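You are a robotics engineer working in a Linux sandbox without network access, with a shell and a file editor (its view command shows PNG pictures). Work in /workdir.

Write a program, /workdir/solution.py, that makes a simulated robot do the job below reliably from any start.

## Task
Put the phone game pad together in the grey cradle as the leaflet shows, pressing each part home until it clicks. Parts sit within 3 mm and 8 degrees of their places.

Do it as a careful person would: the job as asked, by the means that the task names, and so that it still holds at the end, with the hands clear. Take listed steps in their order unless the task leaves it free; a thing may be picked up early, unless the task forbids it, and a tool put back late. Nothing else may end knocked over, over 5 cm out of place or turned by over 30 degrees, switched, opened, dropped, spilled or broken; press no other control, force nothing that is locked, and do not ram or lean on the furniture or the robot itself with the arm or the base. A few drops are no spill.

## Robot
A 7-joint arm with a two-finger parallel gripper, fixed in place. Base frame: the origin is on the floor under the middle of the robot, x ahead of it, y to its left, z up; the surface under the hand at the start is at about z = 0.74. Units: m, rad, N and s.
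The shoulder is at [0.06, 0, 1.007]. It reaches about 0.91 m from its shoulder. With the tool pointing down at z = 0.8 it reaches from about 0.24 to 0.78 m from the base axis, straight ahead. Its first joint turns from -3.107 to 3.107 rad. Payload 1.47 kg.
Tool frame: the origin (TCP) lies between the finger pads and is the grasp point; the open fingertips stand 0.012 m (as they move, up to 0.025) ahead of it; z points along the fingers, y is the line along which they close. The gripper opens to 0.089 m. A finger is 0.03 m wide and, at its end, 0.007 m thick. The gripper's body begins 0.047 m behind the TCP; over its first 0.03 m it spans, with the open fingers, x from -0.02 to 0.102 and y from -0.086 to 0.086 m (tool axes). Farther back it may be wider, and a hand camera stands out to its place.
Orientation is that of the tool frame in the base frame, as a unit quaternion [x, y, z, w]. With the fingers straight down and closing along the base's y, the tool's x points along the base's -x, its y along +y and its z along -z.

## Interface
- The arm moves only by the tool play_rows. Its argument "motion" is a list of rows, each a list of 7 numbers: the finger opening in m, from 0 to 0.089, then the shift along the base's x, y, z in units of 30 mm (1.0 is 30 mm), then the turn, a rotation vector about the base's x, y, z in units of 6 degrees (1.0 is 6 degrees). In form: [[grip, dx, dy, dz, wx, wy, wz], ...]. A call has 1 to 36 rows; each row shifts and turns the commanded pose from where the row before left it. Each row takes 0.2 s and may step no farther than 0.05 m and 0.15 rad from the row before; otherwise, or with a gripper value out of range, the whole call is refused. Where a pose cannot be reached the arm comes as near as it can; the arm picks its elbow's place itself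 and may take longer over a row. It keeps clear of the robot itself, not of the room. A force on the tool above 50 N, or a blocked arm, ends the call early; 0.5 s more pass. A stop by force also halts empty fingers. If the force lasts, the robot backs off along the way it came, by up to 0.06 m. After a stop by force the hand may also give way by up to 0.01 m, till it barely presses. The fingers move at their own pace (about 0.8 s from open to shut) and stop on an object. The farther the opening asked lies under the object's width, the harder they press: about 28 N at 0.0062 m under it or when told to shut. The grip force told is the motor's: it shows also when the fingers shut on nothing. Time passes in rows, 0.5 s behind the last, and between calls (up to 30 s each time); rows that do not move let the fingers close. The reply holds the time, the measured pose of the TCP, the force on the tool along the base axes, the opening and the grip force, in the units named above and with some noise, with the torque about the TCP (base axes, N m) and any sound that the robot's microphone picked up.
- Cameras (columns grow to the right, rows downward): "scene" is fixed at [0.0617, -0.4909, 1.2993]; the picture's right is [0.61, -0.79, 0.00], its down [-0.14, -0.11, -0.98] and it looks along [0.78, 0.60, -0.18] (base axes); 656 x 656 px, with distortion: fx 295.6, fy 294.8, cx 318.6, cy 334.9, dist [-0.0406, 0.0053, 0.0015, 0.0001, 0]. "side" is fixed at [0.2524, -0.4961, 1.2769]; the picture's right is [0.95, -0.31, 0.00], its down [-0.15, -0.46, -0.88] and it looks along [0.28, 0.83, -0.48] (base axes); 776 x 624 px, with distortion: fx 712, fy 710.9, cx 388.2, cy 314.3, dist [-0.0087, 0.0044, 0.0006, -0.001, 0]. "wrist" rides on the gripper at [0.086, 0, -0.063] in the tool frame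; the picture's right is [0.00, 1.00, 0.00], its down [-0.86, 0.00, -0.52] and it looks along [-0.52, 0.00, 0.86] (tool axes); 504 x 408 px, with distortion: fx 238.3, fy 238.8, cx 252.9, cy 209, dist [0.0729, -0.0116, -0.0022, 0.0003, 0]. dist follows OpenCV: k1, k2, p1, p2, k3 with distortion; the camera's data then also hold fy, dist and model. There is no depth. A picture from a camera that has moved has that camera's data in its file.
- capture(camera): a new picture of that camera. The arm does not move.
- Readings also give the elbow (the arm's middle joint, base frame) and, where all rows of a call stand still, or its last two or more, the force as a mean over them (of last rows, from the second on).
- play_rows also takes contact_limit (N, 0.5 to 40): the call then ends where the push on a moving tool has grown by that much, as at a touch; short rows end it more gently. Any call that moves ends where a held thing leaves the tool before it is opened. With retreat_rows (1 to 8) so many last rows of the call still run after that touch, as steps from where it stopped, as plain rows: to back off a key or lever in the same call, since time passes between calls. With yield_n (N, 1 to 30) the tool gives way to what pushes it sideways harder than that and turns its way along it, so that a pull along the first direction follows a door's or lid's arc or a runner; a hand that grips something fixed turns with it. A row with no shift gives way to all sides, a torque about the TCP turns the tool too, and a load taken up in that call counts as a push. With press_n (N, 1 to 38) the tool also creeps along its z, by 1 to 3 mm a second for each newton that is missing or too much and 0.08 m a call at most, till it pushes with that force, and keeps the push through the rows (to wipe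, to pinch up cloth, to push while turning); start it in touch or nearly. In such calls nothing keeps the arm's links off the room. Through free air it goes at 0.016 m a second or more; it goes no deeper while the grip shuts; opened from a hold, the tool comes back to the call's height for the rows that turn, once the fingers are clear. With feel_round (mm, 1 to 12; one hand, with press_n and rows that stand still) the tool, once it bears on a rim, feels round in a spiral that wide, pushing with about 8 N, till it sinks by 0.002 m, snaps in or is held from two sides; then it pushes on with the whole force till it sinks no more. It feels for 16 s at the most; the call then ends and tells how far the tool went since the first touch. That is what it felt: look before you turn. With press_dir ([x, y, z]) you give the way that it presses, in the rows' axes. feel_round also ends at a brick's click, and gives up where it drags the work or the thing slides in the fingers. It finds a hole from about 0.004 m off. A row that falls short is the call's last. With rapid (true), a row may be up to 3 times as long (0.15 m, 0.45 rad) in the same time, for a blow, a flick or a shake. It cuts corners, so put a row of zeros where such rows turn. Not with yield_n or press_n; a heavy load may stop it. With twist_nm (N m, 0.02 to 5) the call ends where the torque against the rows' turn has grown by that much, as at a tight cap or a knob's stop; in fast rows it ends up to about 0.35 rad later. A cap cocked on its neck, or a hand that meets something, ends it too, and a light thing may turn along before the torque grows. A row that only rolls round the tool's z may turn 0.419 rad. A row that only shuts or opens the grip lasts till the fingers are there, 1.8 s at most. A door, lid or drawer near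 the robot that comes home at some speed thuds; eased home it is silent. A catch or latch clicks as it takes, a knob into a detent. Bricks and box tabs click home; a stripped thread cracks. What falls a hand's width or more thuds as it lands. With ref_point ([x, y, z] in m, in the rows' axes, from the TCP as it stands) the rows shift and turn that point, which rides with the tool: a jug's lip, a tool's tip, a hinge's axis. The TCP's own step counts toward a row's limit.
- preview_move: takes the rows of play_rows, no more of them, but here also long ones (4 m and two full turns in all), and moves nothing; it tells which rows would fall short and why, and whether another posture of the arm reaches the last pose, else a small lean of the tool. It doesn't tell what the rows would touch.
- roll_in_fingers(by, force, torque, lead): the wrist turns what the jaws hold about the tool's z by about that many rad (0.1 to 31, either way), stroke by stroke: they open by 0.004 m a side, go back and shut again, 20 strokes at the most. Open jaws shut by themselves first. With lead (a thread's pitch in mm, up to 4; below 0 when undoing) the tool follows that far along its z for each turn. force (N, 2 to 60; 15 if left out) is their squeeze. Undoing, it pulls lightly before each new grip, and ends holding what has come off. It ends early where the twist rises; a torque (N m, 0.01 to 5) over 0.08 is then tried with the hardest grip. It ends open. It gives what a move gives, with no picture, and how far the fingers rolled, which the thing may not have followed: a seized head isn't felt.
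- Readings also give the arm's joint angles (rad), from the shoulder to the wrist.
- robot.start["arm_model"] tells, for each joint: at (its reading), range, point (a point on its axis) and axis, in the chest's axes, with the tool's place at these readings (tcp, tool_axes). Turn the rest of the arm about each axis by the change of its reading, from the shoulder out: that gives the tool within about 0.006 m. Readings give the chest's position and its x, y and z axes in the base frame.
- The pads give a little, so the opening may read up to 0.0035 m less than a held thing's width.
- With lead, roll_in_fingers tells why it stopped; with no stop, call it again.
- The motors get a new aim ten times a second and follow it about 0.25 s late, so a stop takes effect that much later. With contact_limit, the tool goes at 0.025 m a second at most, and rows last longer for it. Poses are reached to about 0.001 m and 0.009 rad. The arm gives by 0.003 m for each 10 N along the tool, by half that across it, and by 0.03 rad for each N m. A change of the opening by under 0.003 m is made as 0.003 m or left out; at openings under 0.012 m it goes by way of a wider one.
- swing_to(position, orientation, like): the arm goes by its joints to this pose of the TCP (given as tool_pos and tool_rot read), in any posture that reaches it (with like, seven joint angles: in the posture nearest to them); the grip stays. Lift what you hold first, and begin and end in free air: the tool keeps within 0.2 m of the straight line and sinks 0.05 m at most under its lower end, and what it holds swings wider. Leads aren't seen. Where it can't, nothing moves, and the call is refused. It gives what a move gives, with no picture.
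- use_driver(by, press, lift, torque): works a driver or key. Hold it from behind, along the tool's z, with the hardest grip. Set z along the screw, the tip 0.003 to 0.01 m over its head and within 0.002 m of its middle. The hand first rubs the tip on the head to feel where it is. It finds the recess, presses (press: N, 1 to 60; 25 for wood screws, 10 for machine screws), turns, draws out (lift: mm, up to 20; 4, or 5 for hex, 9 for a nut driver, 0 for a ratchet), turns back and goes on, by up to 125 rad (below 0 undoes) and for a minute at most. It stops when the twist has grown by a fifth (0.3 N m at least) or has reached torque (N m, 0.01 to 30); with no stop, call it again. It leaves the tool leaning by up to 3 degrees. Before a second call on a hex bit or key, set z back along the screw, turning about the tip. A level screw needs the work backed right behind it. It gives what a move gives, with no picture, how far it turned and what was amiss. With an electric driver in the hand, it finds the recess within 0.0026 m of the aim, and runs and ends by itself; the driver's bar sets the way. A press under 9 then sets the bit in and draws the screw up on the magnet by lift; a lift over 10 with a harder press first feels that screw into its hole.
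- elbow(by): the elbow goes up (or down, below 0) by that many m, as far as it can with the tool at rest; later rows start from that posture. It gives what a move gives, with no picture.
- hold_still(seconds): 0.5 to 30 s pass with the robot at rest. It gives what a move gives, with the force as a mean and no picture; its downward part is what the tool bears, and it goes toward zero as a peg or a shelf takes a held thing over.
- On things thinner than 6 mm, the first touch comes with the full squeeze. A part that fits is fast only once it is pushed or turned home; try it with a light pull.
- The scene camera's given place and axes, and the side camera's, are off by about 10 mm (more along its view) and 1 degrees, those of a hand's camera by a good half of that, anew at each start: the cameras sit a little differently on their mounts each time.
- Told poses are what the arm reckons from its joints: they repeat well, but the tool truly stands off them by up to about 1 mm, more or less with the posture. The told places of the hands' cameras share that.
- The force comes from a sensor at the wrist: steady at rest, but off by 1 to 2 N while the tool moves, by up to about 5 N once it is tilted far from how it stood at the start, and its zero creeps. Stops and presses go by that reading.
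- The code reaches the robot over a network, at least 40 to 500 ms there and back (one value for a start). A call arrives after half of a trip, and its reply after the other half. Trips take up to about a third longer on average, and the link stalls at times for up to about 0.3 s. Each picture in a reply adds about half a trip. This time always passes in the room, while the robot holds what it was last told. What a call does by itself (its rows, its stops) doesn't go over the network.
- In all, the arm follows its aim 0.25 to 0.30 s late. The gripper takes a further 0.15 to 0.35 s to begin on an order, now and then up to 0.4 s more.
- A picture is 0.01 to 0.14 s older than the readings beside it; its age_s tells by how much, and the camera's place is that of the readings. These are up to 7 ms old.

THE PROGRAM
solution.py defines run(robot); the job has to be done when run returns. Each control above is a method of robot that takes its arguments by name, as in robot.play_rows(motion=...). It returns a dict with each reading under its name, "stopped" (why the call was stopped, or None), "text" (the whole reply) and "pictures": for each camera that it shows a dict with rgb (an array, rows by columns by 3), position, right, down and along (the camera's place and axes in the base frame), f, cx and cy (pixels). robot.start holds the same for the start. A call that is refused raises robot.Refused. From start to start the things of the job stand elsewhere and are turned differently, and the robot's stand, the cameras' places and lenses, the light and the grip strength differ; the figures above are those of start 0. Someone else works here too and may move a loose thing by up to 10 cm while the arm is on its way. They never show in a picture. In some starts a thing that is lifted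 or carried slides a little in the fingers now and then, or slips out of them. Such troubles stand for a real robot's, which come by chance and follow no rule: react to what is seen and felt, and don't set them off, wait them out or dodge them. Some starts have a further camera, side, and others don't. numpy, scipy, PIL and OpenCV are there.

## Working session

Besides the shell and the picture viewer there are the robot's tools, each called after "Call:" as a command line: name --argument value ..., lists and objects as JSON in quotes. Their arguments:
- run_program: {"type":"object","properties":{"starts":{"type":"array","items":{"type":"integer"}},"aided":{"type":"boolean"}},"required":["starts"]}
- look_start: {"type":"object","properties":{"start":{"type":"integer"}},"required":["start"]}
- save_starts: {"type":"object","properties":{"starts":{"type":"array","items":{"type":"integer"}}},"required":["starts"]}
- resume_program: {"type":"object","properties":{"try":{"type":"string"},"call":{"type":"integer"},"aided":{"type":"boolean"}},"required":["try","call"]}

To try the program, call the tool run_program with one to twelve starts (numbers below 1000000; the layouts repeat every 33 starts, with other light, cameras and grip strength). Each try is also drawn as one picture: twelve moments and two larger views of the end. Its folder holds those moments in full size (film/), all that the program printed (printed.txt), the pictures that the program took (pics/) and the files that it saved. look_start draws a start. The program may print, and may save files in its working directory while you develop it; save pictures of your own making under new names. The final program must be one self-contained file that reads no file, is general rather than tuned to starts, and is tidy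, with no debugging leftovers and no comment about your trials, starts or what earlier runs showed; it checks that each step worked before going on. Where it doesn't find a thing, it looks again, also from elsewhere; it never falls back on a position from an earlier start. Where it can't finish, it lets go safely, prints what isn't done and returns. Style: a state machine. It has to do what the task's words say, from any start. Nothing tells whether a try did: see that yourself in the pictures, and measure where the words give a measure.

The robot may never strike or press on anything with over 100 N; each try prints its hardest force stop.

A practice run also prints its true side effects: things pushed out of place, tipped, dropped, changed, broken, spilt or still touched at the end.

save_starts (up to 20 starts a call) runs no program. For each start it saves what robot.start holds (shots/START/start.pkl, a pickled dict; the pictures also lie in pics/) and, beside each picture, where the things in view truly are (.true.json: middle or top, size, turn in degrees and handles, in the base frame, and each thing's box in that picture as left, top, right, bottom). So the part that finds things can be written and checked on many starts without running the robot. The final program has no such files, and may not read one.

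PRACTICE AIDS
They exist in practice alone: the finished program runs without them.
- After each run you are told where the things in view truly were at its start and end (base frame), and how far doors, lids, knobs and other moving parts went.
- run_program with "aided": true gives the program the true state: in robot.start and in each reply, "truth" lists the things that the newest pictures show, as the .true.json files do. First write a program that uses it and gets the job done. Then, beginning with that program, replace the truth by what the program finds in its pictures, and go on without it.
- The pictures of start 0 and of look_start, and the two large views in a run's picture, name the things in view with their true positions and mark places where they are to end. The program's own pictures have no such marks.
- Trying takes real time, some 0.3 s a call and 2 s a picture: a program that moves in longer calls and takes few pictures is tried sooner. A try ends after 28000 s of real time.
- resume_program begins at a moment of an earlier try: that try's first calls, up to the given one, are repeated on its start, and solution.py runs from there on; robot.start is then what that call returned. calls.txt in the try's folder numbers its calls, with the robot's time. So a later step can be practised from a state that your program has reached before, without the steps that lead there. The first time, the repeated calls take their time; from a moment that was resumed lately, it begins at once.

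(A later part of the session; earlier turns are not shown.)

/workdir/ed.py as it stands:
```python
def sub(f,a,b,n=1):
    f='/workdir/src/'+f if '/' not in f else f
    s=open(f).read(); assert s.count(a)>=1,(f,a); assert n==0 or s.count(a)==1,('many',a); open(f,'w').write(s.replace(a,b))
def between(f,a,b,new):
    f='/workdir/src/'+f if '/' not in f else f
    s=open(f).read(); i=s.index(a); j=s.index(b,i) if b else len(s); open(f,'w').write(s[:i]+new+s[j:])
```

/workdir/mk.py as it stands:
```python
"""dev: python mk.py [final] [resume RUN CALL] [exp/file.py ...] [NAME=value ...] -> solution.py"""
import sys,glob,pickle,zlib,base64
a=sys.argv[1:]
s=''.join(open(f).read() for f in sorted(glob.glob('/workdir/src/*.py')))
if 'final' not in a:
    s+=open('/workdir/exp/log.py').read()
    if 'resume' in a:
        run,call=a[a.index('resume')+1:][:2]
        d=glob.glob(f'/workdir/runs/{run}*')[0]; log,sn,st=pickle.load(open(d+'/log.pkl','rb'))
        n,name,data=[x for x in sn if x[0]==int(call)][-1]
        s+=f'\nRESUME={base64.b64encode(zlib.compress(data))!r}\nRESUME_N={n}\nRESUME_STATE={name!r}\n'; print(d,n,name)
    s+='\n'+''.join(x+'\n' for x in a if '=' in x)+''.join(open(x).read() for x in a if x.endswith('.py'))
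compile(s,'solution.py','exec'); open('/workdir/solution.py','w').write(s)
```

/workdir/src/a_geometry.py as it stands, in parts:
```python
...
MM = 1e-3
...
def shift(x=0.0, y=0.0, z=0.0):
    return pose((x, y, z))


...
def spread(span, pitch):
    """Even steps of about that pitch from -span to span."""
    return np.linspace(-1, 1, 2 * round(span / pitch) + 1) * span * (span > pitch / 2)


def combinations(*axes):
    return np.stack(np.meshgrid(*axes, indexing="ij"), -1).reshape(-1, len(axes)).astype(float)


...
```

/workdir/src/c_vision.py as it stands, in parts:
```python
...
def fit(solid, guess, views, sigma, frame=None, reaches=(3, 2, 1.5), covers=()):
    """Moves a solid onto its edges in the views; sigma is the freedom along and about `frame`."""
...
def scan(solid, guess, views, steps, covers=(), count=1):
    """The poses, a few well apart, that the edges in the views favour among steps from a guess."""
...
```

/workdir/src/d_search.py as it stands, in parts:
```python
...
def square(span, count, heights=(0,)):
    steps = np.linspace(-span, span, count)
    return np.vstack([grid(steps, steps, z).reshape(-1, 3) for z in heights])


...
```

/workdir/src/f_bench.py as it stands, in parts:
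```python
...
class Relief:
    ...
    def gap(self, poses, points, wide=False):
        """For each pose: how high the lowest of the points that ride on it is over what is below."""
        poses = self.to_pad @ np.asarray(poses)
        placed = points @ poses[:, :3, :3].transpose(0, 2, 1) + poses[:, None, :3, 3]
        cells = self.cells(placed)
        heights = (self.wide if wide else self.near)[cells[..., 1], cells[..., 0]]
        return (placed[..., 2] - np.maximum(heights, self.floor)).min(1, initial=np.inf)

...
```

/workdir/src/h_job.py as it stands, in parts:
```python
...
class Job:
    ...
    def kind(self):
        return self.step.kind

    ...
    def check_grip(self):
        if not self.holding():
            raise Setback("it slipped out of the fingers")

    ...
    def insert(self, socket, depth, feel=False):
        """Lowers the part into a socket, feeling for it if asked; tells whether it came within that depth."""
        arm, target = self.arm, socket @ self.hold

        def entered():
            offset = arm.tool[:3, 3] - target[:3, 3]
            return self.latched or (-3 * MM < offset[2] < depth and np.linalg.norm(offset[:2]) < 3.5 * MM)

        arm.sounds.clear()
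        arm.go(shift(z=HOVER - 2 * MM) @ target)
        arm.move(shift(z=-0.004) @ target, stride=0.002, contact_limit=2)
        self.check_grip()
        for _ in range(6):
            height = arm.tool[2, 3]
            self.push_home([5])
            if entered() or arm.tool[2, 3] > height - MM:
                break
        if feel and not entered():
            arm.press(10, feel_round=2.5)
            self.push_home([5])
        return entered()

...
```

```bash
cd /workdir && cat > /tmp/e2.py <<'EOF'
from ed import *
f='h_job.py'
sub(f,'''        self.check_grip()
        for _ in range(6):
''','''        for _ in range(6):
''')
sub(f,'''                break
        if feel and not entered():''','''                break
        self.check_grip()
        if feel and not entered():''')
EOF
python /tmp/e2.py; cat src/d_search.py src/g_plan.py
```

```text
# ---------------------------------------------------------------- finding parts by their paints

# The looks of each paint relative to the cradle's grey: warmth, greenness and log brightness,
# and their spreads along the hue, across the hue and in brightness
PAINTS = {
    "mat": [(-0.42, 0.0, -0.4, 0.1, 0.03, 0.3)],
    "wood": [(0.48, 0.08, 0.35, 0.085, 0.03, 0.33), (0.72, 0.12, -0.2, 0.14, 0.035, 0.35)],
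    "black": [(0.02, 0.0, -0.9, 0.11, 0.04, 0.45), (0.25, 0.04, -1.3, 0.15, 0.05, 0.45),
              (0.0, 0.0, -0.15, 0.08, 0.03, 0.25)],
    "white": [(0.09, 0.01, 0.6, 0.09, 0.025, 0.3)],
    "blue": [(-1.1, -0.06, -0.3, 0.22, 0.05, 0.35)],
    "green": [(-0.23, 0.48, -0.2, 0.18, 0.1, 0.4)],
    "teal": [(-0.8, 0.5, -0.5, 0.3, 0.13, 0.6)],
    "purple": [(-0.2, -0.55, -0.4, 0.2, 0.12, 0.7)],
    "red": [(1.35, -0.5, -0.5, 0.38, 0.12, 0.6), (0.65, -0.2, 0.3, 0.2, 0.07, 0.3)],
    "orange": [(1.55, 0.08, -0.3, 0.35, 0.09, 0.6), (0.85, 0.0, 0.5, 0.2, 0.05, 0.25)],
    "yellow": [(1.3, 0.42, 0.2, 0.3, 0.07, 0.4), (0.6, 0.18, 0.75, 0.15, 0.04, 0.3)],
}
# Surfaces that look like any of several paints; pale ones may also take on the tint of the bench
BLENDS = {"pale": ("white",), "grey": ("black", "white"), "any": tuple(PAINTS)}

Thing = namedtuple("Thing", "kind pose")
Match = namedtuple("Match", "pose amount share")


def middle(thing):
    return apply(thing.pose, thing.kind.solid.centre)


def solids(things):
    return [(thing.kind.solid, thing.pose) for thing in things]


def cradle_grey(views, pad):
    plate = apply(pad, grid(np.linspace(-0.07, 0.07, 15), np.linspace(-0.025, 0.025, 6), 0.012))
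    return np.nanmedian([sample(view.rgb, view.project(plate), (np.nan,) * 3) for view in views], (0, 1, 2))


def tones_of(rgb, grey):
    red, green, blue = np.log(rgb / grey + 0.12).astype(np.float32).transpose(2, 0, 1)
    return np.array([red - blue, green - (red + blue) / 2, (red + green + blue) / 3])


def log_likelihood(offsets, spreads):
    squares = sum((offset / spread) ** 2 for offset, spread in zip(offsets, spreads))
    return -4.5 * np.log1p(squares / 6) - float(np.log(np.prod(spreads)))


def paint_likelihood(tones, look):
    cos, sin = unit(np.array(look[:2] if np.hypot(*look[:2]) > 0.2 else [1, 0.17])).tolist()
    warmth, greenness, light = (tone - value for tone, value in zip(tones, look))
    return log_likelihood((cos * warmth + sin * greenness, cos * greenness - sin * warmth, light), look[3:])


class Evidence:
    """Where a view speaks for (1) or against (-1) each paint, beyond what known things explain."""

    def __init__(self, view, grey, known=()):
        self.view = view
        tones = tones_of(cv2.GaussianBlur(view.rgb, None, 0.6), grey)
        odds = {paint: np.max([paint_likelihood(tones, look) for look in looks], 0)
                for paint, looks in PAINTS.items()}
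        around = tones_of(cv2.medianBlur(view.rgb.astype(np.uint8), 61), grey)
        gloss = log_likelihood(tones - around, (0.06, 0.025, 0.15)) - 99 * (np.abs(around[0] - 0.33) > 0.15)
        bench = np.max([odds.pop("mat"), odds.pop("wood"), gloss], 0).astype(np.float32)
        likeliest = np.max(list(odds.values()), 0)
        self.bench = np.tanh((bench - likeliest) / 3)
        self.images = {paint: np.tanh(np.minimum(odds[paint] - bench, 1.2 * (odds[paint] - likeliest) + 5) / 3)
                       for paint in odds}
        self.images["pale"] = np.maximum(self.images["white"], -0.5 * (1 - self.bench))
        self.images["grey"] = np.maximum(self.images["white"], self.images["black"])
        self.images["any"] = np.zeros_like(bench)
        self.open = np.ones_like(bench)
        for solid, T in view.covers + solids(known):
            self.explain(solid, T)

    def explain(self, solid, T):
        """Takes the pixels of a known thing out: they count only for paints that it has not."""
        mask = np.zeros(self.bench.shape, np.uint8)
        for block in solid.blocks:
            if not block.cut:
                outline = cv2.convexHull(self.view.project(apply(T, block.vertices)).round().astype(np.int32))
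                cv2.fillConvexPoly(mask, outline, 1)
                cv2.polylines(mask, [outline], True, 1, 3)
        mask = mask > 0
        own = {"black"}.union(*[BLENDS.get(block.paint, [block.paint]) for block in solid.blocks])
        self.open[mask] = 0
        for paint, image in self.images.items():
            image[mask] = 0 if own & set(BLENDS.get(paint, [paint])) else np.maximum(image[mask], 0)

    def weigh(self, solid, T, offsets, fineness):
        """The area of a solid's image, and for each offset the evidence in it less that round it."""
        eye = apply(inverse(T), self.view.eye)
        sight = solid.centre - eye
        spans = solid.hull - solid.centre
        spans -= np.outer(spans @ unit(sight), unit(sight))
        across = np.linalg.svd(spans, full_matrices=False)[2][:2]
        low = (spans @ across.T).min(0) * 1.1 - 3 * MM
        size = (spans @ across.T).max(0) * 1.1 + 3 * MM - low
        cell = np.sqrt(np.prod(size)) / fineness
        fan = grid(*[start + np.arange(cell / 2, length, cell) for start, length in zip(low, size)])
        rays = unit(sight + fan[..., :2].reshape(-1, 2) @ across)
        depth, block = solid.cast(eye, rays)
        inside = block >= 0
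        points = apply(T, eye + rays * np.where(inside, depth, np.linalg.norm(sight))[:, None])
        pixels = self.view.project(points)
        flow = (self.view.project(points + MM * np.eye(3)[:, None]) - pixels) / MM
        pixels = pixels + np.tensordot(offsets, flow, 1)
        total = -np.maximum(0, sample(self.images[solid.paints[0]], pixels[:, ~inside])).sum(1)
        for paint in set(solid.paints[block[inside]]):
            image = self.images[paint]
            if len(set(solid.paints[:-1])) > 1:
                image = cv2.addWeighted(image, 0.5, cv2.dilate(image, None), 0.5, 0)
            total += sample(image, pixels[:, solid.paints[block] == paint]).sum(1)
        return inside.sum() * cell ** 2, total * cell ** 2


def best_match(solid, poses, evidences, offsets=np.zeros((1, 3)), fineness=18):
    """The pose and offset with the most evidence; `share` is its part of what there could be."""
    best = None
    for T in poses:
        areas, amounts = zip(*[evidence.weigh(solid, T, offsets, fineness) for evidence in evidences])
        amount = np.mean(amounts, 0)
        if best is None or amount.max() > best.amount:
            best = Match(shift(*offsets[amount.argmax()]) @ T, amount.max(), amount.max() / np.mean(areas))
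    return best


def square(span, count, heights=(0,)):
    steps = np.linspace(-span, span, count)
    return np.vstack([grid(steps, steps, z).reshape(-1, 3) for z in heights])


def yaw_step(kind):
    return (10 if kind.solid.radius > 0.02 else 20) * DEG


def search(kind, rest, place, evidences, span):
    """The best way for a part to lie in one resting pose within a span of a place."""
    solid, floor, step = kind.solid, kind.floors.mean(), yaw_step(kind)
    count = 2 * int(span / max(1.5 * MM, solid.radius / 20)) + 3
    found = best_match(solid, [kind.resting(rest, place + floor * UP, yaw) for yaw in kind.yaws(rest, step)],
                       evidences, square(span, count)).pose
    return best_match(solid, [about_middle(solid, found, turn(z=k * step / 3)) for k in range(-2, 3)],
                      evidences, square(4 * span / count, 9, kind.floors - floor), fineness=26)


SEARCH_PITCH = 2 * MM


def spots(kind, evidences, terrain, count):
    """The points of the terrain where the kind's paints stand out most, and how exact they are."""
    solid, cell = kind.solid, SEARCH_PITCH
    narrow, long = np.sort(np.abs(apply(kind.rests[0], solid.high - solid.low)[:2]))
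    ground = terrain + (kind.floors.mean() + 8 * MM) * UP
    pixels = [evidence.view.project(ground) for evidence in evidences]
    weights = [(0.25 / np.linalg.norm(ground - evidence.view.eye, axis=2)) ** 4 for evidence in evidences]
    seen = np.maximum(0.7, sum(w * sample(e.open, p) for e, p, w in zip(evidences, pixels, weights)))
    flanks = [np.round(long / cell * np.array([np.cos(a), np.sin(a)])).astype(int) for a in np.arange(12) * 15 * DEG]
    heat = 0
    for paint in set(solid.paints[:-1]):
        total = sum(w * sample(e.images[paint].clip(0), p) for e, p, w in zip(evidences, pixels, weights))
        level = cv2.GaussianBlur(total / seen, None, (narrow + long) / cell / 7)
        line = np.max([np.minimum(np.roll(level, way, (0, 1)), np.roll(level, -way, (0, 1))) for way in flanks], 0)
        heat += np.maximum(0, level - line) ** 0.7
    places = []
    for _ in range(count):
        row, column = np.unravel_index(heat.argmax(), heat.shape)
        places.append(terrain[row, column])
        cv2.circle(heat, (int(column), int(row)), int(long * 0.7 / cell), -1, -1)
    return places, 0.3 * long - 0.1 * narrow + 2 * MM


def clearest(evidences, point, count):
    """The views that show a point best."""
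    def badness(evidence):
        view = evidence.view
        hidden = not view.shows(view.project(point), 20) or view.hides(point[None])[0]
        return np.linalg.norm(point - view.eye) + hidden
    ranked = sorted(evidences, key=badness)[:count]
    return ranked[:1] + [evidence for evidence in ranked[1:] if badness(evidence) < 1]


def find(kind, evidences, terrain, doubts=()):
    """The likeliest pose of a part on a grid of points; at `doubts` it was sought in vain."""
    places, span = spots(kind, evidences, terrain, (3 if kind.solid.radius > 0.025 else 6) + len(doubts))
    rated = []
    for rest, prior in zip(kind.rests, (1, 0.4, 0.3, 0.3)):
        for place in places:
            match = search(kind, rest, place, clearest(evidences, place, 3), span)
            centre = apply(match.pose, kind.solid.centre)
            trust = 0.4 ** sum(np.linalg.norm((centre - doubt)[:2]) < kind.solid.radius + 5 * MM for doubt in doubts)
            trust *= np.linalg.norm(terrain[..., :2] - centre[:2], axis=2).min() < SEARCH_PITCH
            rated.append((prior * trust * match.amount * abs(match.share), trust, match))
        _, trust, best = max(rated, key=lambda entry: entry[0])
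        if trust * best.share > 0.3:
            break
    return best


LEAFLET_STAND = shift(y=0.232) @ turn(x=61 * DEG)


def find_leaflet(evidences, pad):
    """The leaflet leans behind the mat, where the bench does not show."""
    xs = np.arange(-0.36, 0.36, 2 * MM)
    stand = pad @ LEAFLET_STAND
    strip = apply(stand, grid(xs, np.arange(0.01, 0.05, 2 * MM)))
    pixels = [evidence.view.project(strip) for evidence in evidences]
    covered = sum(sample(-evidence.bench, p) for evidence, p in zip(evidences, pixels))
    seen = sum(evidence.view.shows(p) for evidence, p in zip(evidences, pixels))
    x = xs[np.convolve((covered / np.maximum(seen, 1)).mean(0), np.ones(215), "same").argmax()]
    return Thing(LEAFLET, stand @ shift(x))


CARD = 4 * MM  # a part may lie with one edge on a card this thick


def likely_poses(kind, rest, place, evidences, covers):
    """A few ways for a part to lie near a place in one resting pose, by its paints and its edges."""
    solid, floor, step = kind.solid, kind.floors.mean(), yaw_step(kind)
    offsets = square(4 * MM + solid.radius / 5, 11, kind.floors - floor)
    matches = [best_match(solid, [kind.resting(rest, place + floor * UP, yaw)], evidences, offsets)
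               for yaw in kind.yaws(rest, step)]
    across = spread(min(9 * MM, 2 * MM + solid.radius / 4), 0.9 * MM)
    yaws = spread(0.6 * step * (len(matches) > 1), 0.9 * MM / solid.radius)
    found = []
    for match in sorted(matches, key=lambda match: -match.amount)[:1 + round(0.3 / solid.radius)]:
        heights = kind.floors + place[2] - apply(match.pose, solid.hull)[:, 2].min()
        steps = combinations(across, across, heights, 0, 0, yaws)
        for T, share in scan(solid, match.pose, [evidence.view for evidence in evidences], steps, covers, 2):
            found.append(Fit(T, 1.5 * share + best_match(solid, [T], evidences, fineness=30).share))
    return [entry.pose for entry in sorted(found, key=lambda entry: -entry.support)[:3]]


def merit(solid, found, evidences):
    """How well a fit explains the edges and the paints of close views."""
    return found.support + best_match(solid, [found.pose], evidences, fineness=60).share


def edges_borne_out(solid, T, views, covers):
    """How many more of a solid's edge marks the views have than lack."""
    matches = [view.match(solid, T, 1.5, covers) for view in views]
    return sum(2 * m.weights @ (np.abs(view.misfit(m, T)) < 0.8) - m.expected for view, m in zip(views, matches))


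def refine(kind, place, evidences, covers):
    """The pose of a part that lies near a place, from close views, and its merit."""
    solid, views = kind.solid, [evidence.view for evidence in evidences]

    def rated(T, tilt, handicap):
        found = fit(solid, T, views, [2 * MM] * 3 + [tilt, tilt, 0.05 if kind.turns or tilt_of(T) > 1 else LOCKED],
                    covers=covers)
        return Fit(found.pose, merit(solid, found, evidences) - handicap)

    flat = []
    for rest, handicap in zip(kind.rests, (0, 0.08, 0.12, 0.12)):
        found = [rated(T, LOCKED, handicap) for T in likely_poses(kind, rest, place, evidences, covers)]
        flat.append(max(found, key=lambda f: f.support))
    best = max(flat, key=lambda f: f.support)
    slope = CARD / np.linalg.norm(solid.hull[:, :2], axis=1).max() / 2
    starts = [(flat[0].pose, 0.1)] + [(best.pose, 0.2)] * (best is not flat[0])
    for (start, handicap), way in itertools.product(starts, np.arange(6) * 60 * DEG):
        found = rated(about_middle(solid, start, turn(*1.3 * slope * np.array([np.cos(way), np.sin(way)]))),
                      slope, handicap)
        if found.support > best.support and np.linalg.norm(rotation_between(start, found.pose)[:2]) > 0.75 * slope:
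            best = found
    twins = [best.pose] + [best.pose @ kind.flip] * (kind is MOTOR)  # only its label tells top from bottom
    T = max(twins, key=lambda twin: edges_borne_out(solid, twin, views, covers))
    return Fit(settle(kind, T, views, place[2], covers), best.support)


def level_sigma(kind, T, spread):
    """The freedom of a part that can only slide and turn on what it lies on."""
    return [spread, spread, LOCKED, LOCKED, LOCKED, 0.03 if kind.turns or tilt_of(T) > 1 else LOCKED]


def settle(kind, T, views, bench, covers):
    """Fits a part anew at the height of the floor that it seems to lie on."""
    heights = apply(T, kind.solid.hull)[:, 2] - bench
    drop = min(kind.floors - heights.min(), key=abs)
    if abs(drop) > 1.5 * MM:
        return T
    return fit(kind.solid, shift(z=drop) @ T, views, level_sigma(kind, T, MM), reaches=(2, 1.5), covers=covers).pose


def examine(kind, guess, views, covers):
    """The pose of a part that lies on the assembly near a guess, by its edges alone."""
< truncated lines 291-365 >
...teps[0])
    corners = grid((low[0] + high[0]) / 2 + steps[0] * np.arange(-count, count + 1),
                   np.arange(high[1] - 3.5 * MM, low[1] - 6 * MM, -steps[1]))[..., :2].reshape(-1, 2)
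    tips = corners + along * np.copysign(PAD_WIDTH / 2, lean)
    offsets = patch - tips[:, None]
    depths = np.min([offsets @ back, PAD_WIDTH / 2 - np.abs(offsets @ along), PAD_LENGTH - offsets @ back], 0)
    firm = depths.max(1) > 3 * MM
    tips, depths = tips[firm], depths[firm]
    contacts = (depths > 0) @ patch / (depths > 0).sum(1, keepdims=True)
    shallow = np.clip(1 - depths.max(1) / (9 * MM), 0, 1)
    return tips, contacts, (4 * shallow ** 2 + 12 * np.abs(contacts[:, 0]) + 1.2 * abs(lean)
                            + 25 * np.abs((contacts - tips) @ along) + 10 * (contacts - tips) @ back)


def flanks(thing):
    """The ways to close on a part's first block, or on its two ends, along a level line.

    Gives the part's squared pose, a level frame with y along that line, points on the block's
    side in that frame's x and z, and the width.
    """
    kind, solid = thing.kind, thing.kind.solid
    first = solid.blocks[0].vertices
    if kind.turns:
        ways = [(thing.pose, turn(z=yaw * DEG), first) for yaw in range(0, 360, 90)]
    else:
        ways = [(thing.pose @ turn(z=yaw * DEG), np.eye(4), first) for yaw in range(0, 360, 15)]
    if np.ptp(first[:, 2]) > solid.high[2] - 2 * MM:
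        ways += [(thing.pose, way, solid.hull) for way in (ON_FRONT, ON_BACK)]
    for T, way, vertices in ways:
        block = apply(inverse(way), vertices)
        closing, width = (T @ way)[:3, 1], np.ptp(block[:, 1])
        if abs(closing[2]) > (0.5 if kind.turns or tilt_of(T) < 1 else 0.14) or width > 0.07:
            continue
        level = unit(closing * (1, 1, 0))
        part = about_middle(solid, T, turn(*np.cross(closing, level)))
        frame = shift(*middle(thing)) @ turn(z=np.arctan2(-level[0], level[1]))
        side = block[block[:, 1] > block[:, 1].max() - 0.2 * MM]
        xs, zs = (np.linspace(side[:, k].min(), side[:, k].max(), int(np.ptp(side[:, k]) / MM) + 1) for k in (0, 2))
        patch = apply(way, grid(xs, zs, block[:, 1].max()).reshape(-1, 3)[:, [0, 2, 1]])
        patch = patch[solid.contains(0.98 * patch + 0.02 * vertices.mean(0))]
        yield part, frame, apply(inverse(frame) @ part, patch)[:, ::2], width


def socket_grasps(board):
    """Grasps of the board by one of its sockets, for when the fingertips cannot get beside its edges."""
    ways = list(itertools.product(STICK_PLACES, range(0, 360, 90), (0, 5, -5, 10, -10)))
    batch = np.zeros(len(ways), GRASP)
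    batch["tool"] = [board.pose @ shift(x * MM, y * MM, 2.4 * MM) @ hand_down(yaw * DEG)
                     @ shift(aside * MM, 0, -fingertip(SOCKET * MM)) for (x, y), yaw, aside in ways]
    batch["part"], batch["width"], batch["opening"] = board.pose, SOCKET * MM, SOCKET * MM + SPARE
    batch["cost"] = [8 + 0.1 * abs(aside) for _, _, aside in ways]
    return batch


def grasps(thing, bench):
    """All grasps of a part that keep the fingertips off the bench or card under it."""
    solid = thing.kind.solid
    ground = min(CARD, apply(thing.pose, solid.hull)[:, 2].min() - bench)
    found = [socket_grasps(thing) if thing.kind is BOARD else np.zeros(0, GRASP)]
    for (part, frame, patch, width), lean in itertools.product(flanks(thing), LEANS):
        tips, contacts, costs = pinches(patch, lean)
        lowest = frame[2, 3] + tips[:, 1] - abs(np.sin(lean)) * PAD_WIDTH / 2 - bench
        tools = np.tile(hand_down(0, lean) @ shift(z=-fingertip(width)), (len(tips), 1, 1))
        tools[:, [0, 2], 3] += tips
        pivots = apply(frame, contacts[:, :1] * (1, 0, 0))
        for askew in ASKEW if lean < -20 * DEG and (thing.kind.turns or tilt_of(part) > 1) else ASKEW[:1]:
            swings = np.tile(turn(z=askew), (len(tips), 1, 1))
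            swings[:, :3, 3] = pivots - apply(turn(z=askew), pivots)
            batch = np.zeros(len(tips), GRASP)
            batch["tool"], batch["part"], batch["lean"] = swings @ frame @ tools, swings @ part, lean
            batch["askew"], batch["width"] = askew, width
            batch["opening"] = min(WIDEST, width / np.cos(askew) + 1.4 * PAD_WIDTH * abs(np.tan(askew)) + SPARE)
            batch["cost"] = costs + 3 * abs(askew) + (askew != 0) + 0.8 * (lowest < CARD)
            margin = np.ptp(patch[:, 0]) / 2 - width / 2 * abs(np.tan(askew)) - 0.012
            found.append(batch[(lowest > ground + 0.7 * MM) & ((askew == 0) | (np.abs(contacts[:, 0]) < max(margin, 2 * MM)))])
    return np.concatenate(found).view(np.recarray)


class Planner:
    """Finds a grasp of a part that also serves to put it in its seat, or else nearer to that."""

    def __init__(self, kinematics, pad, others):
        self.kinematics, self.pad, self.others = kinematics, pad, others
        self.relief = Relief(pad, others)

    def strains(self, relief, tools, openings, gap):
        """How awkward each pose and opening is, inf unless the hand has that gap and gets there."""
        strains = np.full(len(tools), np.inf)
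        for opening in set(openings):
            alike = openings == opening
            strains[alike] = np.where(relief.hand_gap(tools[alike], opening) > gap, 0, np.inf)
        for rise in (0, 0.03):
            clear = strains < np.inf
            strains[clear] += self.kinematics.strains(shift(z=rise) @ tools[clear]) / 2
        return strains

    def picks(self, thing, failed, steepest=None):
        """The grasps that the hand has room and reach for, in batches, cheapest first.

        With `steepest` they are to serve for seating: the hand leans by no more than that once
        the part is upright, and a part that has to be turned up is taken squarely.
        """
        relief, hull = Relief(self.pad, self.others + [thing]), thing.kind.solid.hull
        found = grasps(thing, self.pad[2, 3])
        if steepest:
            found = found[(-hold_of(found)[:, 2, 2] >= np.cos(steepest))
                          & ((found.askew == 0) | (tilt_of(thing.pose) < 45 * DEG))]
        for tool in failed:
            found.cost += np.abs(found.tool - tool).max((1, 2)) < 0.1
        found = found[np.argsort(found.cost)]
        room = min(0, self.relief.gap([thing.pose], hull)[0]) - 3 * MM
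        for first in range(0, len(found), 2000):
            batch = found[first:first + 2000]
            batch = batch[self.relief.gap(batch.part, hull) > room]
            for width in set(batch.width):
                alike = batch.width == width
                batch.cost[alike] += np.where(self.relief.gap(batch.tool[alike], hand_outline(width)[0]) > 0, 0, np.inf)
            batch = batch[batch.cost < np.inf]
            batch.cost += self.strains(relief, batch.tool, batch.opening, 0.5 * MM)
            if (batch.cost < np.inf).any():
                yield batch[np.argsort(batch.cost)][:np.sum(batch.cost < np.inf)]

    def direct(self, thing, berths, failed=()):
        """A plan that takes the part straight to the first of the berths that it can, if any."""
        kind = thing.kind
        for grasps_at_hand in self.picks(thing, failed, (63 if kind is BOARD else 34) * DEG):
            for berth in berths:
                ways = 2 if berth.kind is HOLDER else kind.turns or 4
                goals = np.array([berth.pose @ turn(z=2 * np.pi * way / ways) for way in range(ways)])
                batch, ends = np.repeat(grasps_at_hand, ways), np.tile(goals, (len(grasps_at_hand), 1, 1))
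                tools = ends @ hold_of(batch)
                costs = batch.cost + 0.5 * np.arccos(-tools[:, 2, 2].clip(-1, 1)) \
                    + 0.1 * np.abs(tools[:, :3, 1] @ self.pad[:3, 0]) \
                    + self.strains(self.relief, tools, batch.width + 0.5 * MM, MM - kind.drop)
                if costs.min() < np.inf:
                    return Plan(batch[costs.argmin()], ends[costs.argmin()], berth.kind)
        return None

    def turnovers(self, thing, failed):
        """Ways to put the part down as near to upright as can be, best first.

        Each is a grasp, the part's pose when let go over the origin and its pose once settled.
        """
        kind, options = thing.kind, {}
        for batch in self.picks(thing, failed):
            for grasp in batch[np.unique(np.c_[batch.lean, hold_of(batch)[:, :3].reshape(-1, 12)].round(3),
                                         axis=0, return_index=True)[1]]:
                to_part = inverse(hold_of(grasp))
                axes = (hand_down(0) @ to_part)[:3, :3]
                axis = axes[:, 2 if abs(axes[1, 2]) < 0.5 else 0]
                for wanted in wrap(np.arctan2(axis[0], axis[2]) + np.arange(4) * np.pi / 2):
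                    lean = np.clip(wanted, *RELEASE_LEANS)
                    held, settled = hand_down(0, lean) @ to_part, hand_down(0, wanted) @ to_part
                    corner = -fingertip(grasp.width) * np.cos(lean) - PAD_WIDTH / 2 * abs(np.sin(lean))
                    cost = grasp.cost - 5 * settled[2, 2] + 4 * abs(wanted - lean) + 0.3 * abs(lean)
                    key = tuple(np.round([wanted, *grasp.tool[:3, :3].ravel()], 1))
                    if abs(wanted - lean) < 29 * DEG and cost < options.get(key, (np.inf,))[0] \
                            and corner > apply(held, kind.solid.hull)[:, 2].min() + MM \
                            and any(abs(settled[2, 2] - rest[2, 2]) < 0.1 for rest in kind.rests):
                        options[key] = cost, grasp, *[kind.resting(T, (0, 0, 0), 0) for T in (held, settled)]
            if len(options) > 30:
                break
        return [option[1:] for option in sorted(options.values(), key=lambda option: option[0])]

    def free_spots(self, radius):
        """Level frames on the bare bench in front of the mat with that much room round them."""
        places = grid(np.arange(-0.36, 0.37, 0.03), (-0.15, -0.18, -0.21, -0.24)).reshape(-1, 3)
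        spots = np.array([self.pad @ pose(place) for place in places])
        ring = np.array([(r * np.cos(a), r * np.sin(a), 0) for a in np.arange(24) * 15 * DEG
                         for r in np.linspace(0, radius, 8)])
        costs = np.abs(np.linalg.norm(spots[:, :2, 3], axis=1) - 0.56) + 0.1 * (places[:, 1] > -0.17)
        spots = spots[np.argsort(costs)]
        return spots[self.relief.gap(spots, ring, wide=True) > -MM]

    def staged(self, thing, berths, failed=()):
        """A plan that puts the part on the bench, if possible so that it goes to a berth from there."""
        spots, fallback = self.free_spots(thing.kind.solid.radius + 0.02)[:24], None
        for grasp, held, settled in self.turnovers(thing, failed)[:4]:
            for yaw in np.array([0, 4, 2, 6, 1, 3, 5, 7]) * 45 * DEG:
                frames = spots @ turn(z=yaw)
                strains = self.strains(self.relief, frames @ held @ hold_of(grasp),
                                       np.full(len(frames), grasp.width + SPARE), 0.3 * MM)
                if strains.min() < np.inf:
                    frame = frames[np.argmin(strains + 0.02 * np.arange(len(frames)))]
                    plan = Plan(grasp, frame @ held, None)
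                    if self.direct(Thing(thing.kind, frame @ settled), berths):
                        return plan
                    fallback = fallback or plan
            if fallback:
                break
        return fallback

    def tug(self, thing):
        """A pose that sets a corner of the shut fingertips in a hollow of a big part, and a pull.

        The pull draws the part toward the robot; the board only as far as it stays on its riser.
        """
        solid, shoulder = thing.kind.solid, self.kinematics.shoulder
        hollows = apply(thing.pose, [(x * MM, y * MM, solid.high[2]) for x, y in STICK_PLACES])
        hollow = min(hollows, key=lambda point: np.linalg.norm(point - shoulder))
        inward = unit((shoulder - hollow) * (1, 1, 0))
        tools = np.array([shift(*hollow) @ hand_down(np.arctan2(inward[1], inward[0]) + aside, lean)
                          @ shift(x=PAD_WIDTH / 2, z=-fingertip(0))
                          for lean, aside in combinations((-35, -45), (0, -15, 15, -30, 30)) * DEG])
        strains = self.strains(self.relief, tools, np.zeros(len(tools)), 0)
        limit = np.array((25, 9, 0) if thing.kind is BOARD else (60, 60, 0)) * MM
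        pull = thing.pose[:3, :3] @ np.clip(0.06 * inward @ thing.pose[:3, :3], -limit, limit) * (1, 1, 0)
        shares = np.linspace(0.1, 1, 10)
        free = self.relief.gap([shift(*share * pull) @ thing.pose for share in shares], solid.skin, wide=True) > -2 * MM
        if strains.min() == np.inf or not free[0]:
            raise Setback("it is out of reach")
        return (shift(z=-solid.high[2]) @ tools[strains.argmin()],
                pull * shares[np.logical_and.accumulate(free)][-1] - 0.5 * MM * UP)

    def shove(self, thing):
        """A pose of the shut fingertips beside a small part, and a push that takes it to more room."""
        relief, solid = Relief(self.pad, self.others + [thing]), thing.kind.solid
        hull = apply(thing.pose, solid.hull)
        foot = np.r_[middle(thing)[:2], hull[:, 2].min()]
        level = min(hull[:, 2].max() - 3 * MM, max(foot[2], self.pad[2, 3] + CARD) + MM)

        def crowding(yaw):
            end = foot + apply(turn(z=yaw), (SHOVE, 0, 0))
            gaps = self.relief.gap([shift(*point) for point in end + square(solid.radius + 0.018, 13)], np.zeros((1, 3)))
            return np.mean(gaps < -3 * MM) + 2 * abs(np.linalg.norm(end[:2]) - 0.5)

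        for yaw in sorted(np.arange(24) * 15 * DEG, key=crowding):
            frame = shift(*foot[:2], level) @ turn(z=yaw)
            rear = apply(inverse(frame), hull)[:, 0].min() - 2.5 * MM
            tools = np.array([frame @ shift(rear - half) @ hand_down(aside * DEG) @ shift(z=-fingertip(0))
                              for aside, half in ((90, 7 * MM), (270, 7 * MM), (0, 15 * MM), (180, 15 * MM))])
            way = np.array([shift(*share * SHOVE * frame[:3, 0]) for share in (0.25, 0.5, 0.75, 1)])
            if self.relief.gap(way, hull).min() > -3 * MM:
                strains = self.strains(relief, tools, np.zeros(4), 0) \
                    + sum(self.strains(self.relief, step @ tools, np.zeros(4), 0) for step in way)
                if strains.min() < np.inf:
                    return tools[strains.argmin()], SHOVE * frame[:3, 0]
        raise Setback("there is no way to take it")

    def push(self, point):
        """The pose in which the shut fingertips bear on a point with most room."""
        yaws = yaw_of(self.pad) + np.arange(24) * 15 * DEG
        tools = np.array([shift(*point) @ hand_down(yaw) @ shift(z=-fingertip(0)) for yaw in yaws])
        merits = np.minimum(self.relief.hand_gap(tools, 0), 4 * MM) - MM * self.kinematics.strains(tools)
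        return tools[np.argmax(merits + 0.1 * MM * np.cos(4 * (yaws - yaws[0])))]
```

```bash
cd /workdir && sed -n '/^def examine/,$p' src/d_search.py; sed -n 1,40p src/g_plan.py
```

```text
def examine(kind, guess, views, covers):
    """The pose of a part that lies on the assembly near a guess, by its edges alone."""
    solid = kind.solid
    far, near, tilts = spread(7 * MM, 0.9 * MM), spread(MM, MM), spread(min(0.25, 5 * MM / solid.radius), 1.3 * MM / solid.radius)
    sigma = [2 * MM] * 3 + [0.05, 0.05, 0.05 if kind.turns else LOCKED]
    found = []
    for T, _ in scan(solid, guess, views, combinations(far, far, far, 0, 0, 0), covers, 3):
        T = scan(solid, T, views, combinations(near, near, near, tilts, tilts, tilts if kind.turns else 0), covers)[0].pose
        found.append(fit(solid, T, views, sigma, covers=covers))
    return max(found + [fit(solid, guess, views, sigma, covers=covers)], key=lambda entry: entry.support)


def find_carried(kind, expected, view, askew):
    """The pose of a part in the jaws, which may have turned as they shut and slid down since."""
    solid, closing = kind.solid, view.tool[:3, 1]
    if askew:
        near, yaws = spread(4 * MM, MM), np.linspace(0.1, -1.1, 45) * askew
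        expected = scan(solid, expected, [view], combinations(near, near, 0, 0, 0, yaws))[0].pose
    still = fit(solid, expected, [view], level_sigma(kind, expected, 0.5 * MM))
    swing = 0.25 * (solid.radius > 0.035)
    sideways = 8 * MM * (kind is CLIP and view.tool[2, 2] > -0.95)  # it may have slid before it was turned up
    axes = np.c_[np.cross(closing, UP), closing, UP]
    steps = combinations(spread(sideways, MM), 0, np.arange(-11, 4, 0.5) * MM, 0, spread(swing, MM / solid.radius), 0)
    guess = scan(solid, expected, [view], (steps.reshape(-1, 3) @ axes.T).reshape(-1, 6))[0].pose
    slid = fit(solid, guess, [view], [0.1 * MM + sideways / 8, 0.3 * MM, 2 * MM, LOCKED, LOCKED + swing / 10, 0.01],
               pose(apply(guess, solid.centre), axes))
    shoved = np.linalg.norm(apply(still.pose, solid.centre) - apply(expected, solid.centre)) > 1.3 * MM
    return slid if slid.support > still.support * (0.9 if shoved else 1.35) else still


def track_holder(guess, view, covers):
    """The clip holder near where it was; its card slides on the mat."""
    for span in (0.024, 4 * MM):
        steps = combinations(spread(span, MM), spread(span, MM), 0, 0, 0, spread(0.2, 0.04))
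        guess = scan(HOLDER.solid, guess, [view], steps, covers)[0].pose
    return fit(HOLDER.solid, guess, [view], level_sigma(HOLDER, guess, MM), covers=covers)


def find_holder(cell, evidences):
    """The clip holder, if it shows on either side of the cell, whose card it shares."""
    guesses = [cell.pose @ turn(z=way) @ shift(x * MM, -0.0685, -0.008) for way in (0, np.pi) for x in (5, 9, 13)]
    found = max((fit(HOLDER.solid, T, [evidence.view for evidence in clearest(evidences, T[:3, 3], 2)],
                     level_sigma(HOLDER, T, 3 * MM), reaches=(4, 3, 2)) for T in guesses),
                key=lambda found: found.support)
    return [Thing(HOLDER, found.pose)] if found.support > 0.6 else []


# ---------------------------------------------------------------- choosing grasps

LEANS = np.array([0, 12, -12, 25, -25, 33, -33, -45, -57, -62]) * DEG
ASKEW = np.array([0, 12, -12, 22, -22, 31, -31]) * DEG  # the part swings round, some or all the way, as the jaws close
RELEASE_LEANS = -65 * DEG, 33 * DEG  # beyond them the back of the hand or its camera meets the bench
PAD_WIDTH, PAD_LENGTH = 0.03, 0.036
SHOVE = 25 * MM
SPARE = 8 * MM  # the fingers come down this much wider than they must

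# tool: the pose of the hand that takes the part; part: its pose once the jaws have squared it
GRASP = np.dtype([("tool", float, (4, 4)), ("part", float, (4, 4)), ("lean", float), ("askew", float),
                  ("width", float), ("opening", float), ("cost", float)])
# goal: the pose in which the part is let go; berth: the fixture that it then is in, None for the bench
Plan = namedtuple("Plan", "grasp goal berth")


def hold_of(grasp):
    """The tool's pose in the frame of the part."""
    return np.linalg.inv(grasp.part) @ grasp.tool


def pinches(patch, lean):
    """Places for the middle of the fingertips on a side of a part, seen along the closing line.

    Gives places, centres of contact and costs: a deep grip in the middle of part and pad is cheap.
    """
    along, back = np.array([np.cos(lean), np.sin(lean)]), np.array([-np.sin(lean), np.cos(lean)])
    low, high = patch.min(0), patch.max(0)
    steps = np.maximum((2.5 * MM, 0.7 * MM), (high - low) / 25)
    count = int(((high[0] - low[0]) / 2 + PAD_WIDTH) / steps[0])
    corners = grid((low[0] + high[0]) / 2 + steps[0] * np.arange(-count, count + 1),
                   np.arange(high[1] - 3.5 * MM, low[1] - 6 * MM, -steps[1]))[..., :2].reshape(-1, 2)
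    tips = corners + along * np.copysign(PAD_WIDTH / 2, lean)
    offsets = patch - tips[:, None]
    depths = np.min([offsets @ back, PAD_WIDTH / 2 - np.abs(offsets @ along), PAD_LENGTH - offsets @ back], 0)
    firm = depths.max(1) > 3 * MM
    tips, depths = tips[firm], depths[firm]
    contacts = (depths > 0) @ patch / (depths > 0).sum(1, keepdims=True)
```

```bash
cd /workdir && cat > /tmp/e3.py <<'EOF'
from ed import *
sub('d_search.py','''    far, near, tilts = spread(7 * MM, 0.9 * MM), spread(MM, MM), spread(min(0.25, 5 * MM / solid.radius), 1.3 * MM / solid.radius)
''','''    far, near = spread(7 * MM, 0.9 * MM), spread(MM, MM)
    tilts = spread(min(0.25, 5 * MM / solid.radius), 1.3 * MM / solid.radius)
    nudges = combinations(near, near, near, tilts, tilts, tilts if kind.turns else 0)
''')
sub('d_search.py','''        T = scan(solid, T, views, combinations(near, near, near, tilts, tilts, tilts if kind.turns else 0), covers)[0].pose
        found.append(fit(solid, T, views, sigma, covers=covers))
''','''        found.append(fit(solid, scan(solid, T, views, nudges, covers)[0].pose, views, sigma, covers=covers))
''')
sub('g_plan.py','''            found.append(batch[(lowest > ground + 0.7 * MM) & ((askew == 0) | (np.abs(contacts[:, 0]) < max(margin, 2 * MM)))])
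''','''            central = (askew == 0) | (np.abs(contacts[:, 0]) < max(margin, 2 * MM))
            found.append(batch[central & (lowest > ground + 0.7 * MM)])
''')
sub('g_plan.py','''            gaps = self.relief.gap([shift(*point) for point in end + square(solid.radius + 0.018, 13)], np.zeros((1, 3)))
''','''            around = [shift(*point) for point in end + square(solid.radius + 0.018, 13)]
            gaps = self.relief.gap(around, np.zeros((1, 3)))
''')
EOF
python /tmp/e3.py; grep -n -A22 "^def scan" src/c_vision.py; python mk.py; awk 'length>120' src/*.py
```

```text
134:def scan(solid, guess, views, steps, covers=(), count=1):
135-    """The poses, a few well apart, that the edges in the views favour among steps from a guess."""
136-    shares = np.mean([view.contrast(solid, guess, steps, covers) for view in views], 0)
137-    found = []
138-    for _ in range(count):
139-        best = shares.argmax()
140-        found.append(Fit(about_middle(solid, guess, nudge(steps[best])), shares[best]))
141-        shares[np.linalg.norm((steps - steps[best]) * np.repeat((1, solid.radius), 3), axis=1) < 2.5 * MM] = 0
142-    return found
143-
144-
145-# ---------------------------------------------------------------- the cradle
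146-
147-BENCH_HEIGHT = 0.74
148-
149-# How the cradle and what lies round it look: x range, y range, blueness, log brightness
150-CRADLE_SCENE = [
151-    ((-0.40, 0.37), (-0.16, 0.22), -0.6, 0.15),
152-    ((-0.32, 0.345), (-0.07, 0.21), 0.5, -0.6),
153-    ((-0.29, 0.315), (0.10, 0.195), -0.4, -0.2),
154-    ((-0.29, -0.12), (-0.058, 0.065), -0.4, 0.2),
155-    ((0.135, 0.31), (-0.058, 0.065), -0.4, 0.2),
156-    ((-0.098, 0.098), (-0.048, 0.048), 0.0, 0.0),
```

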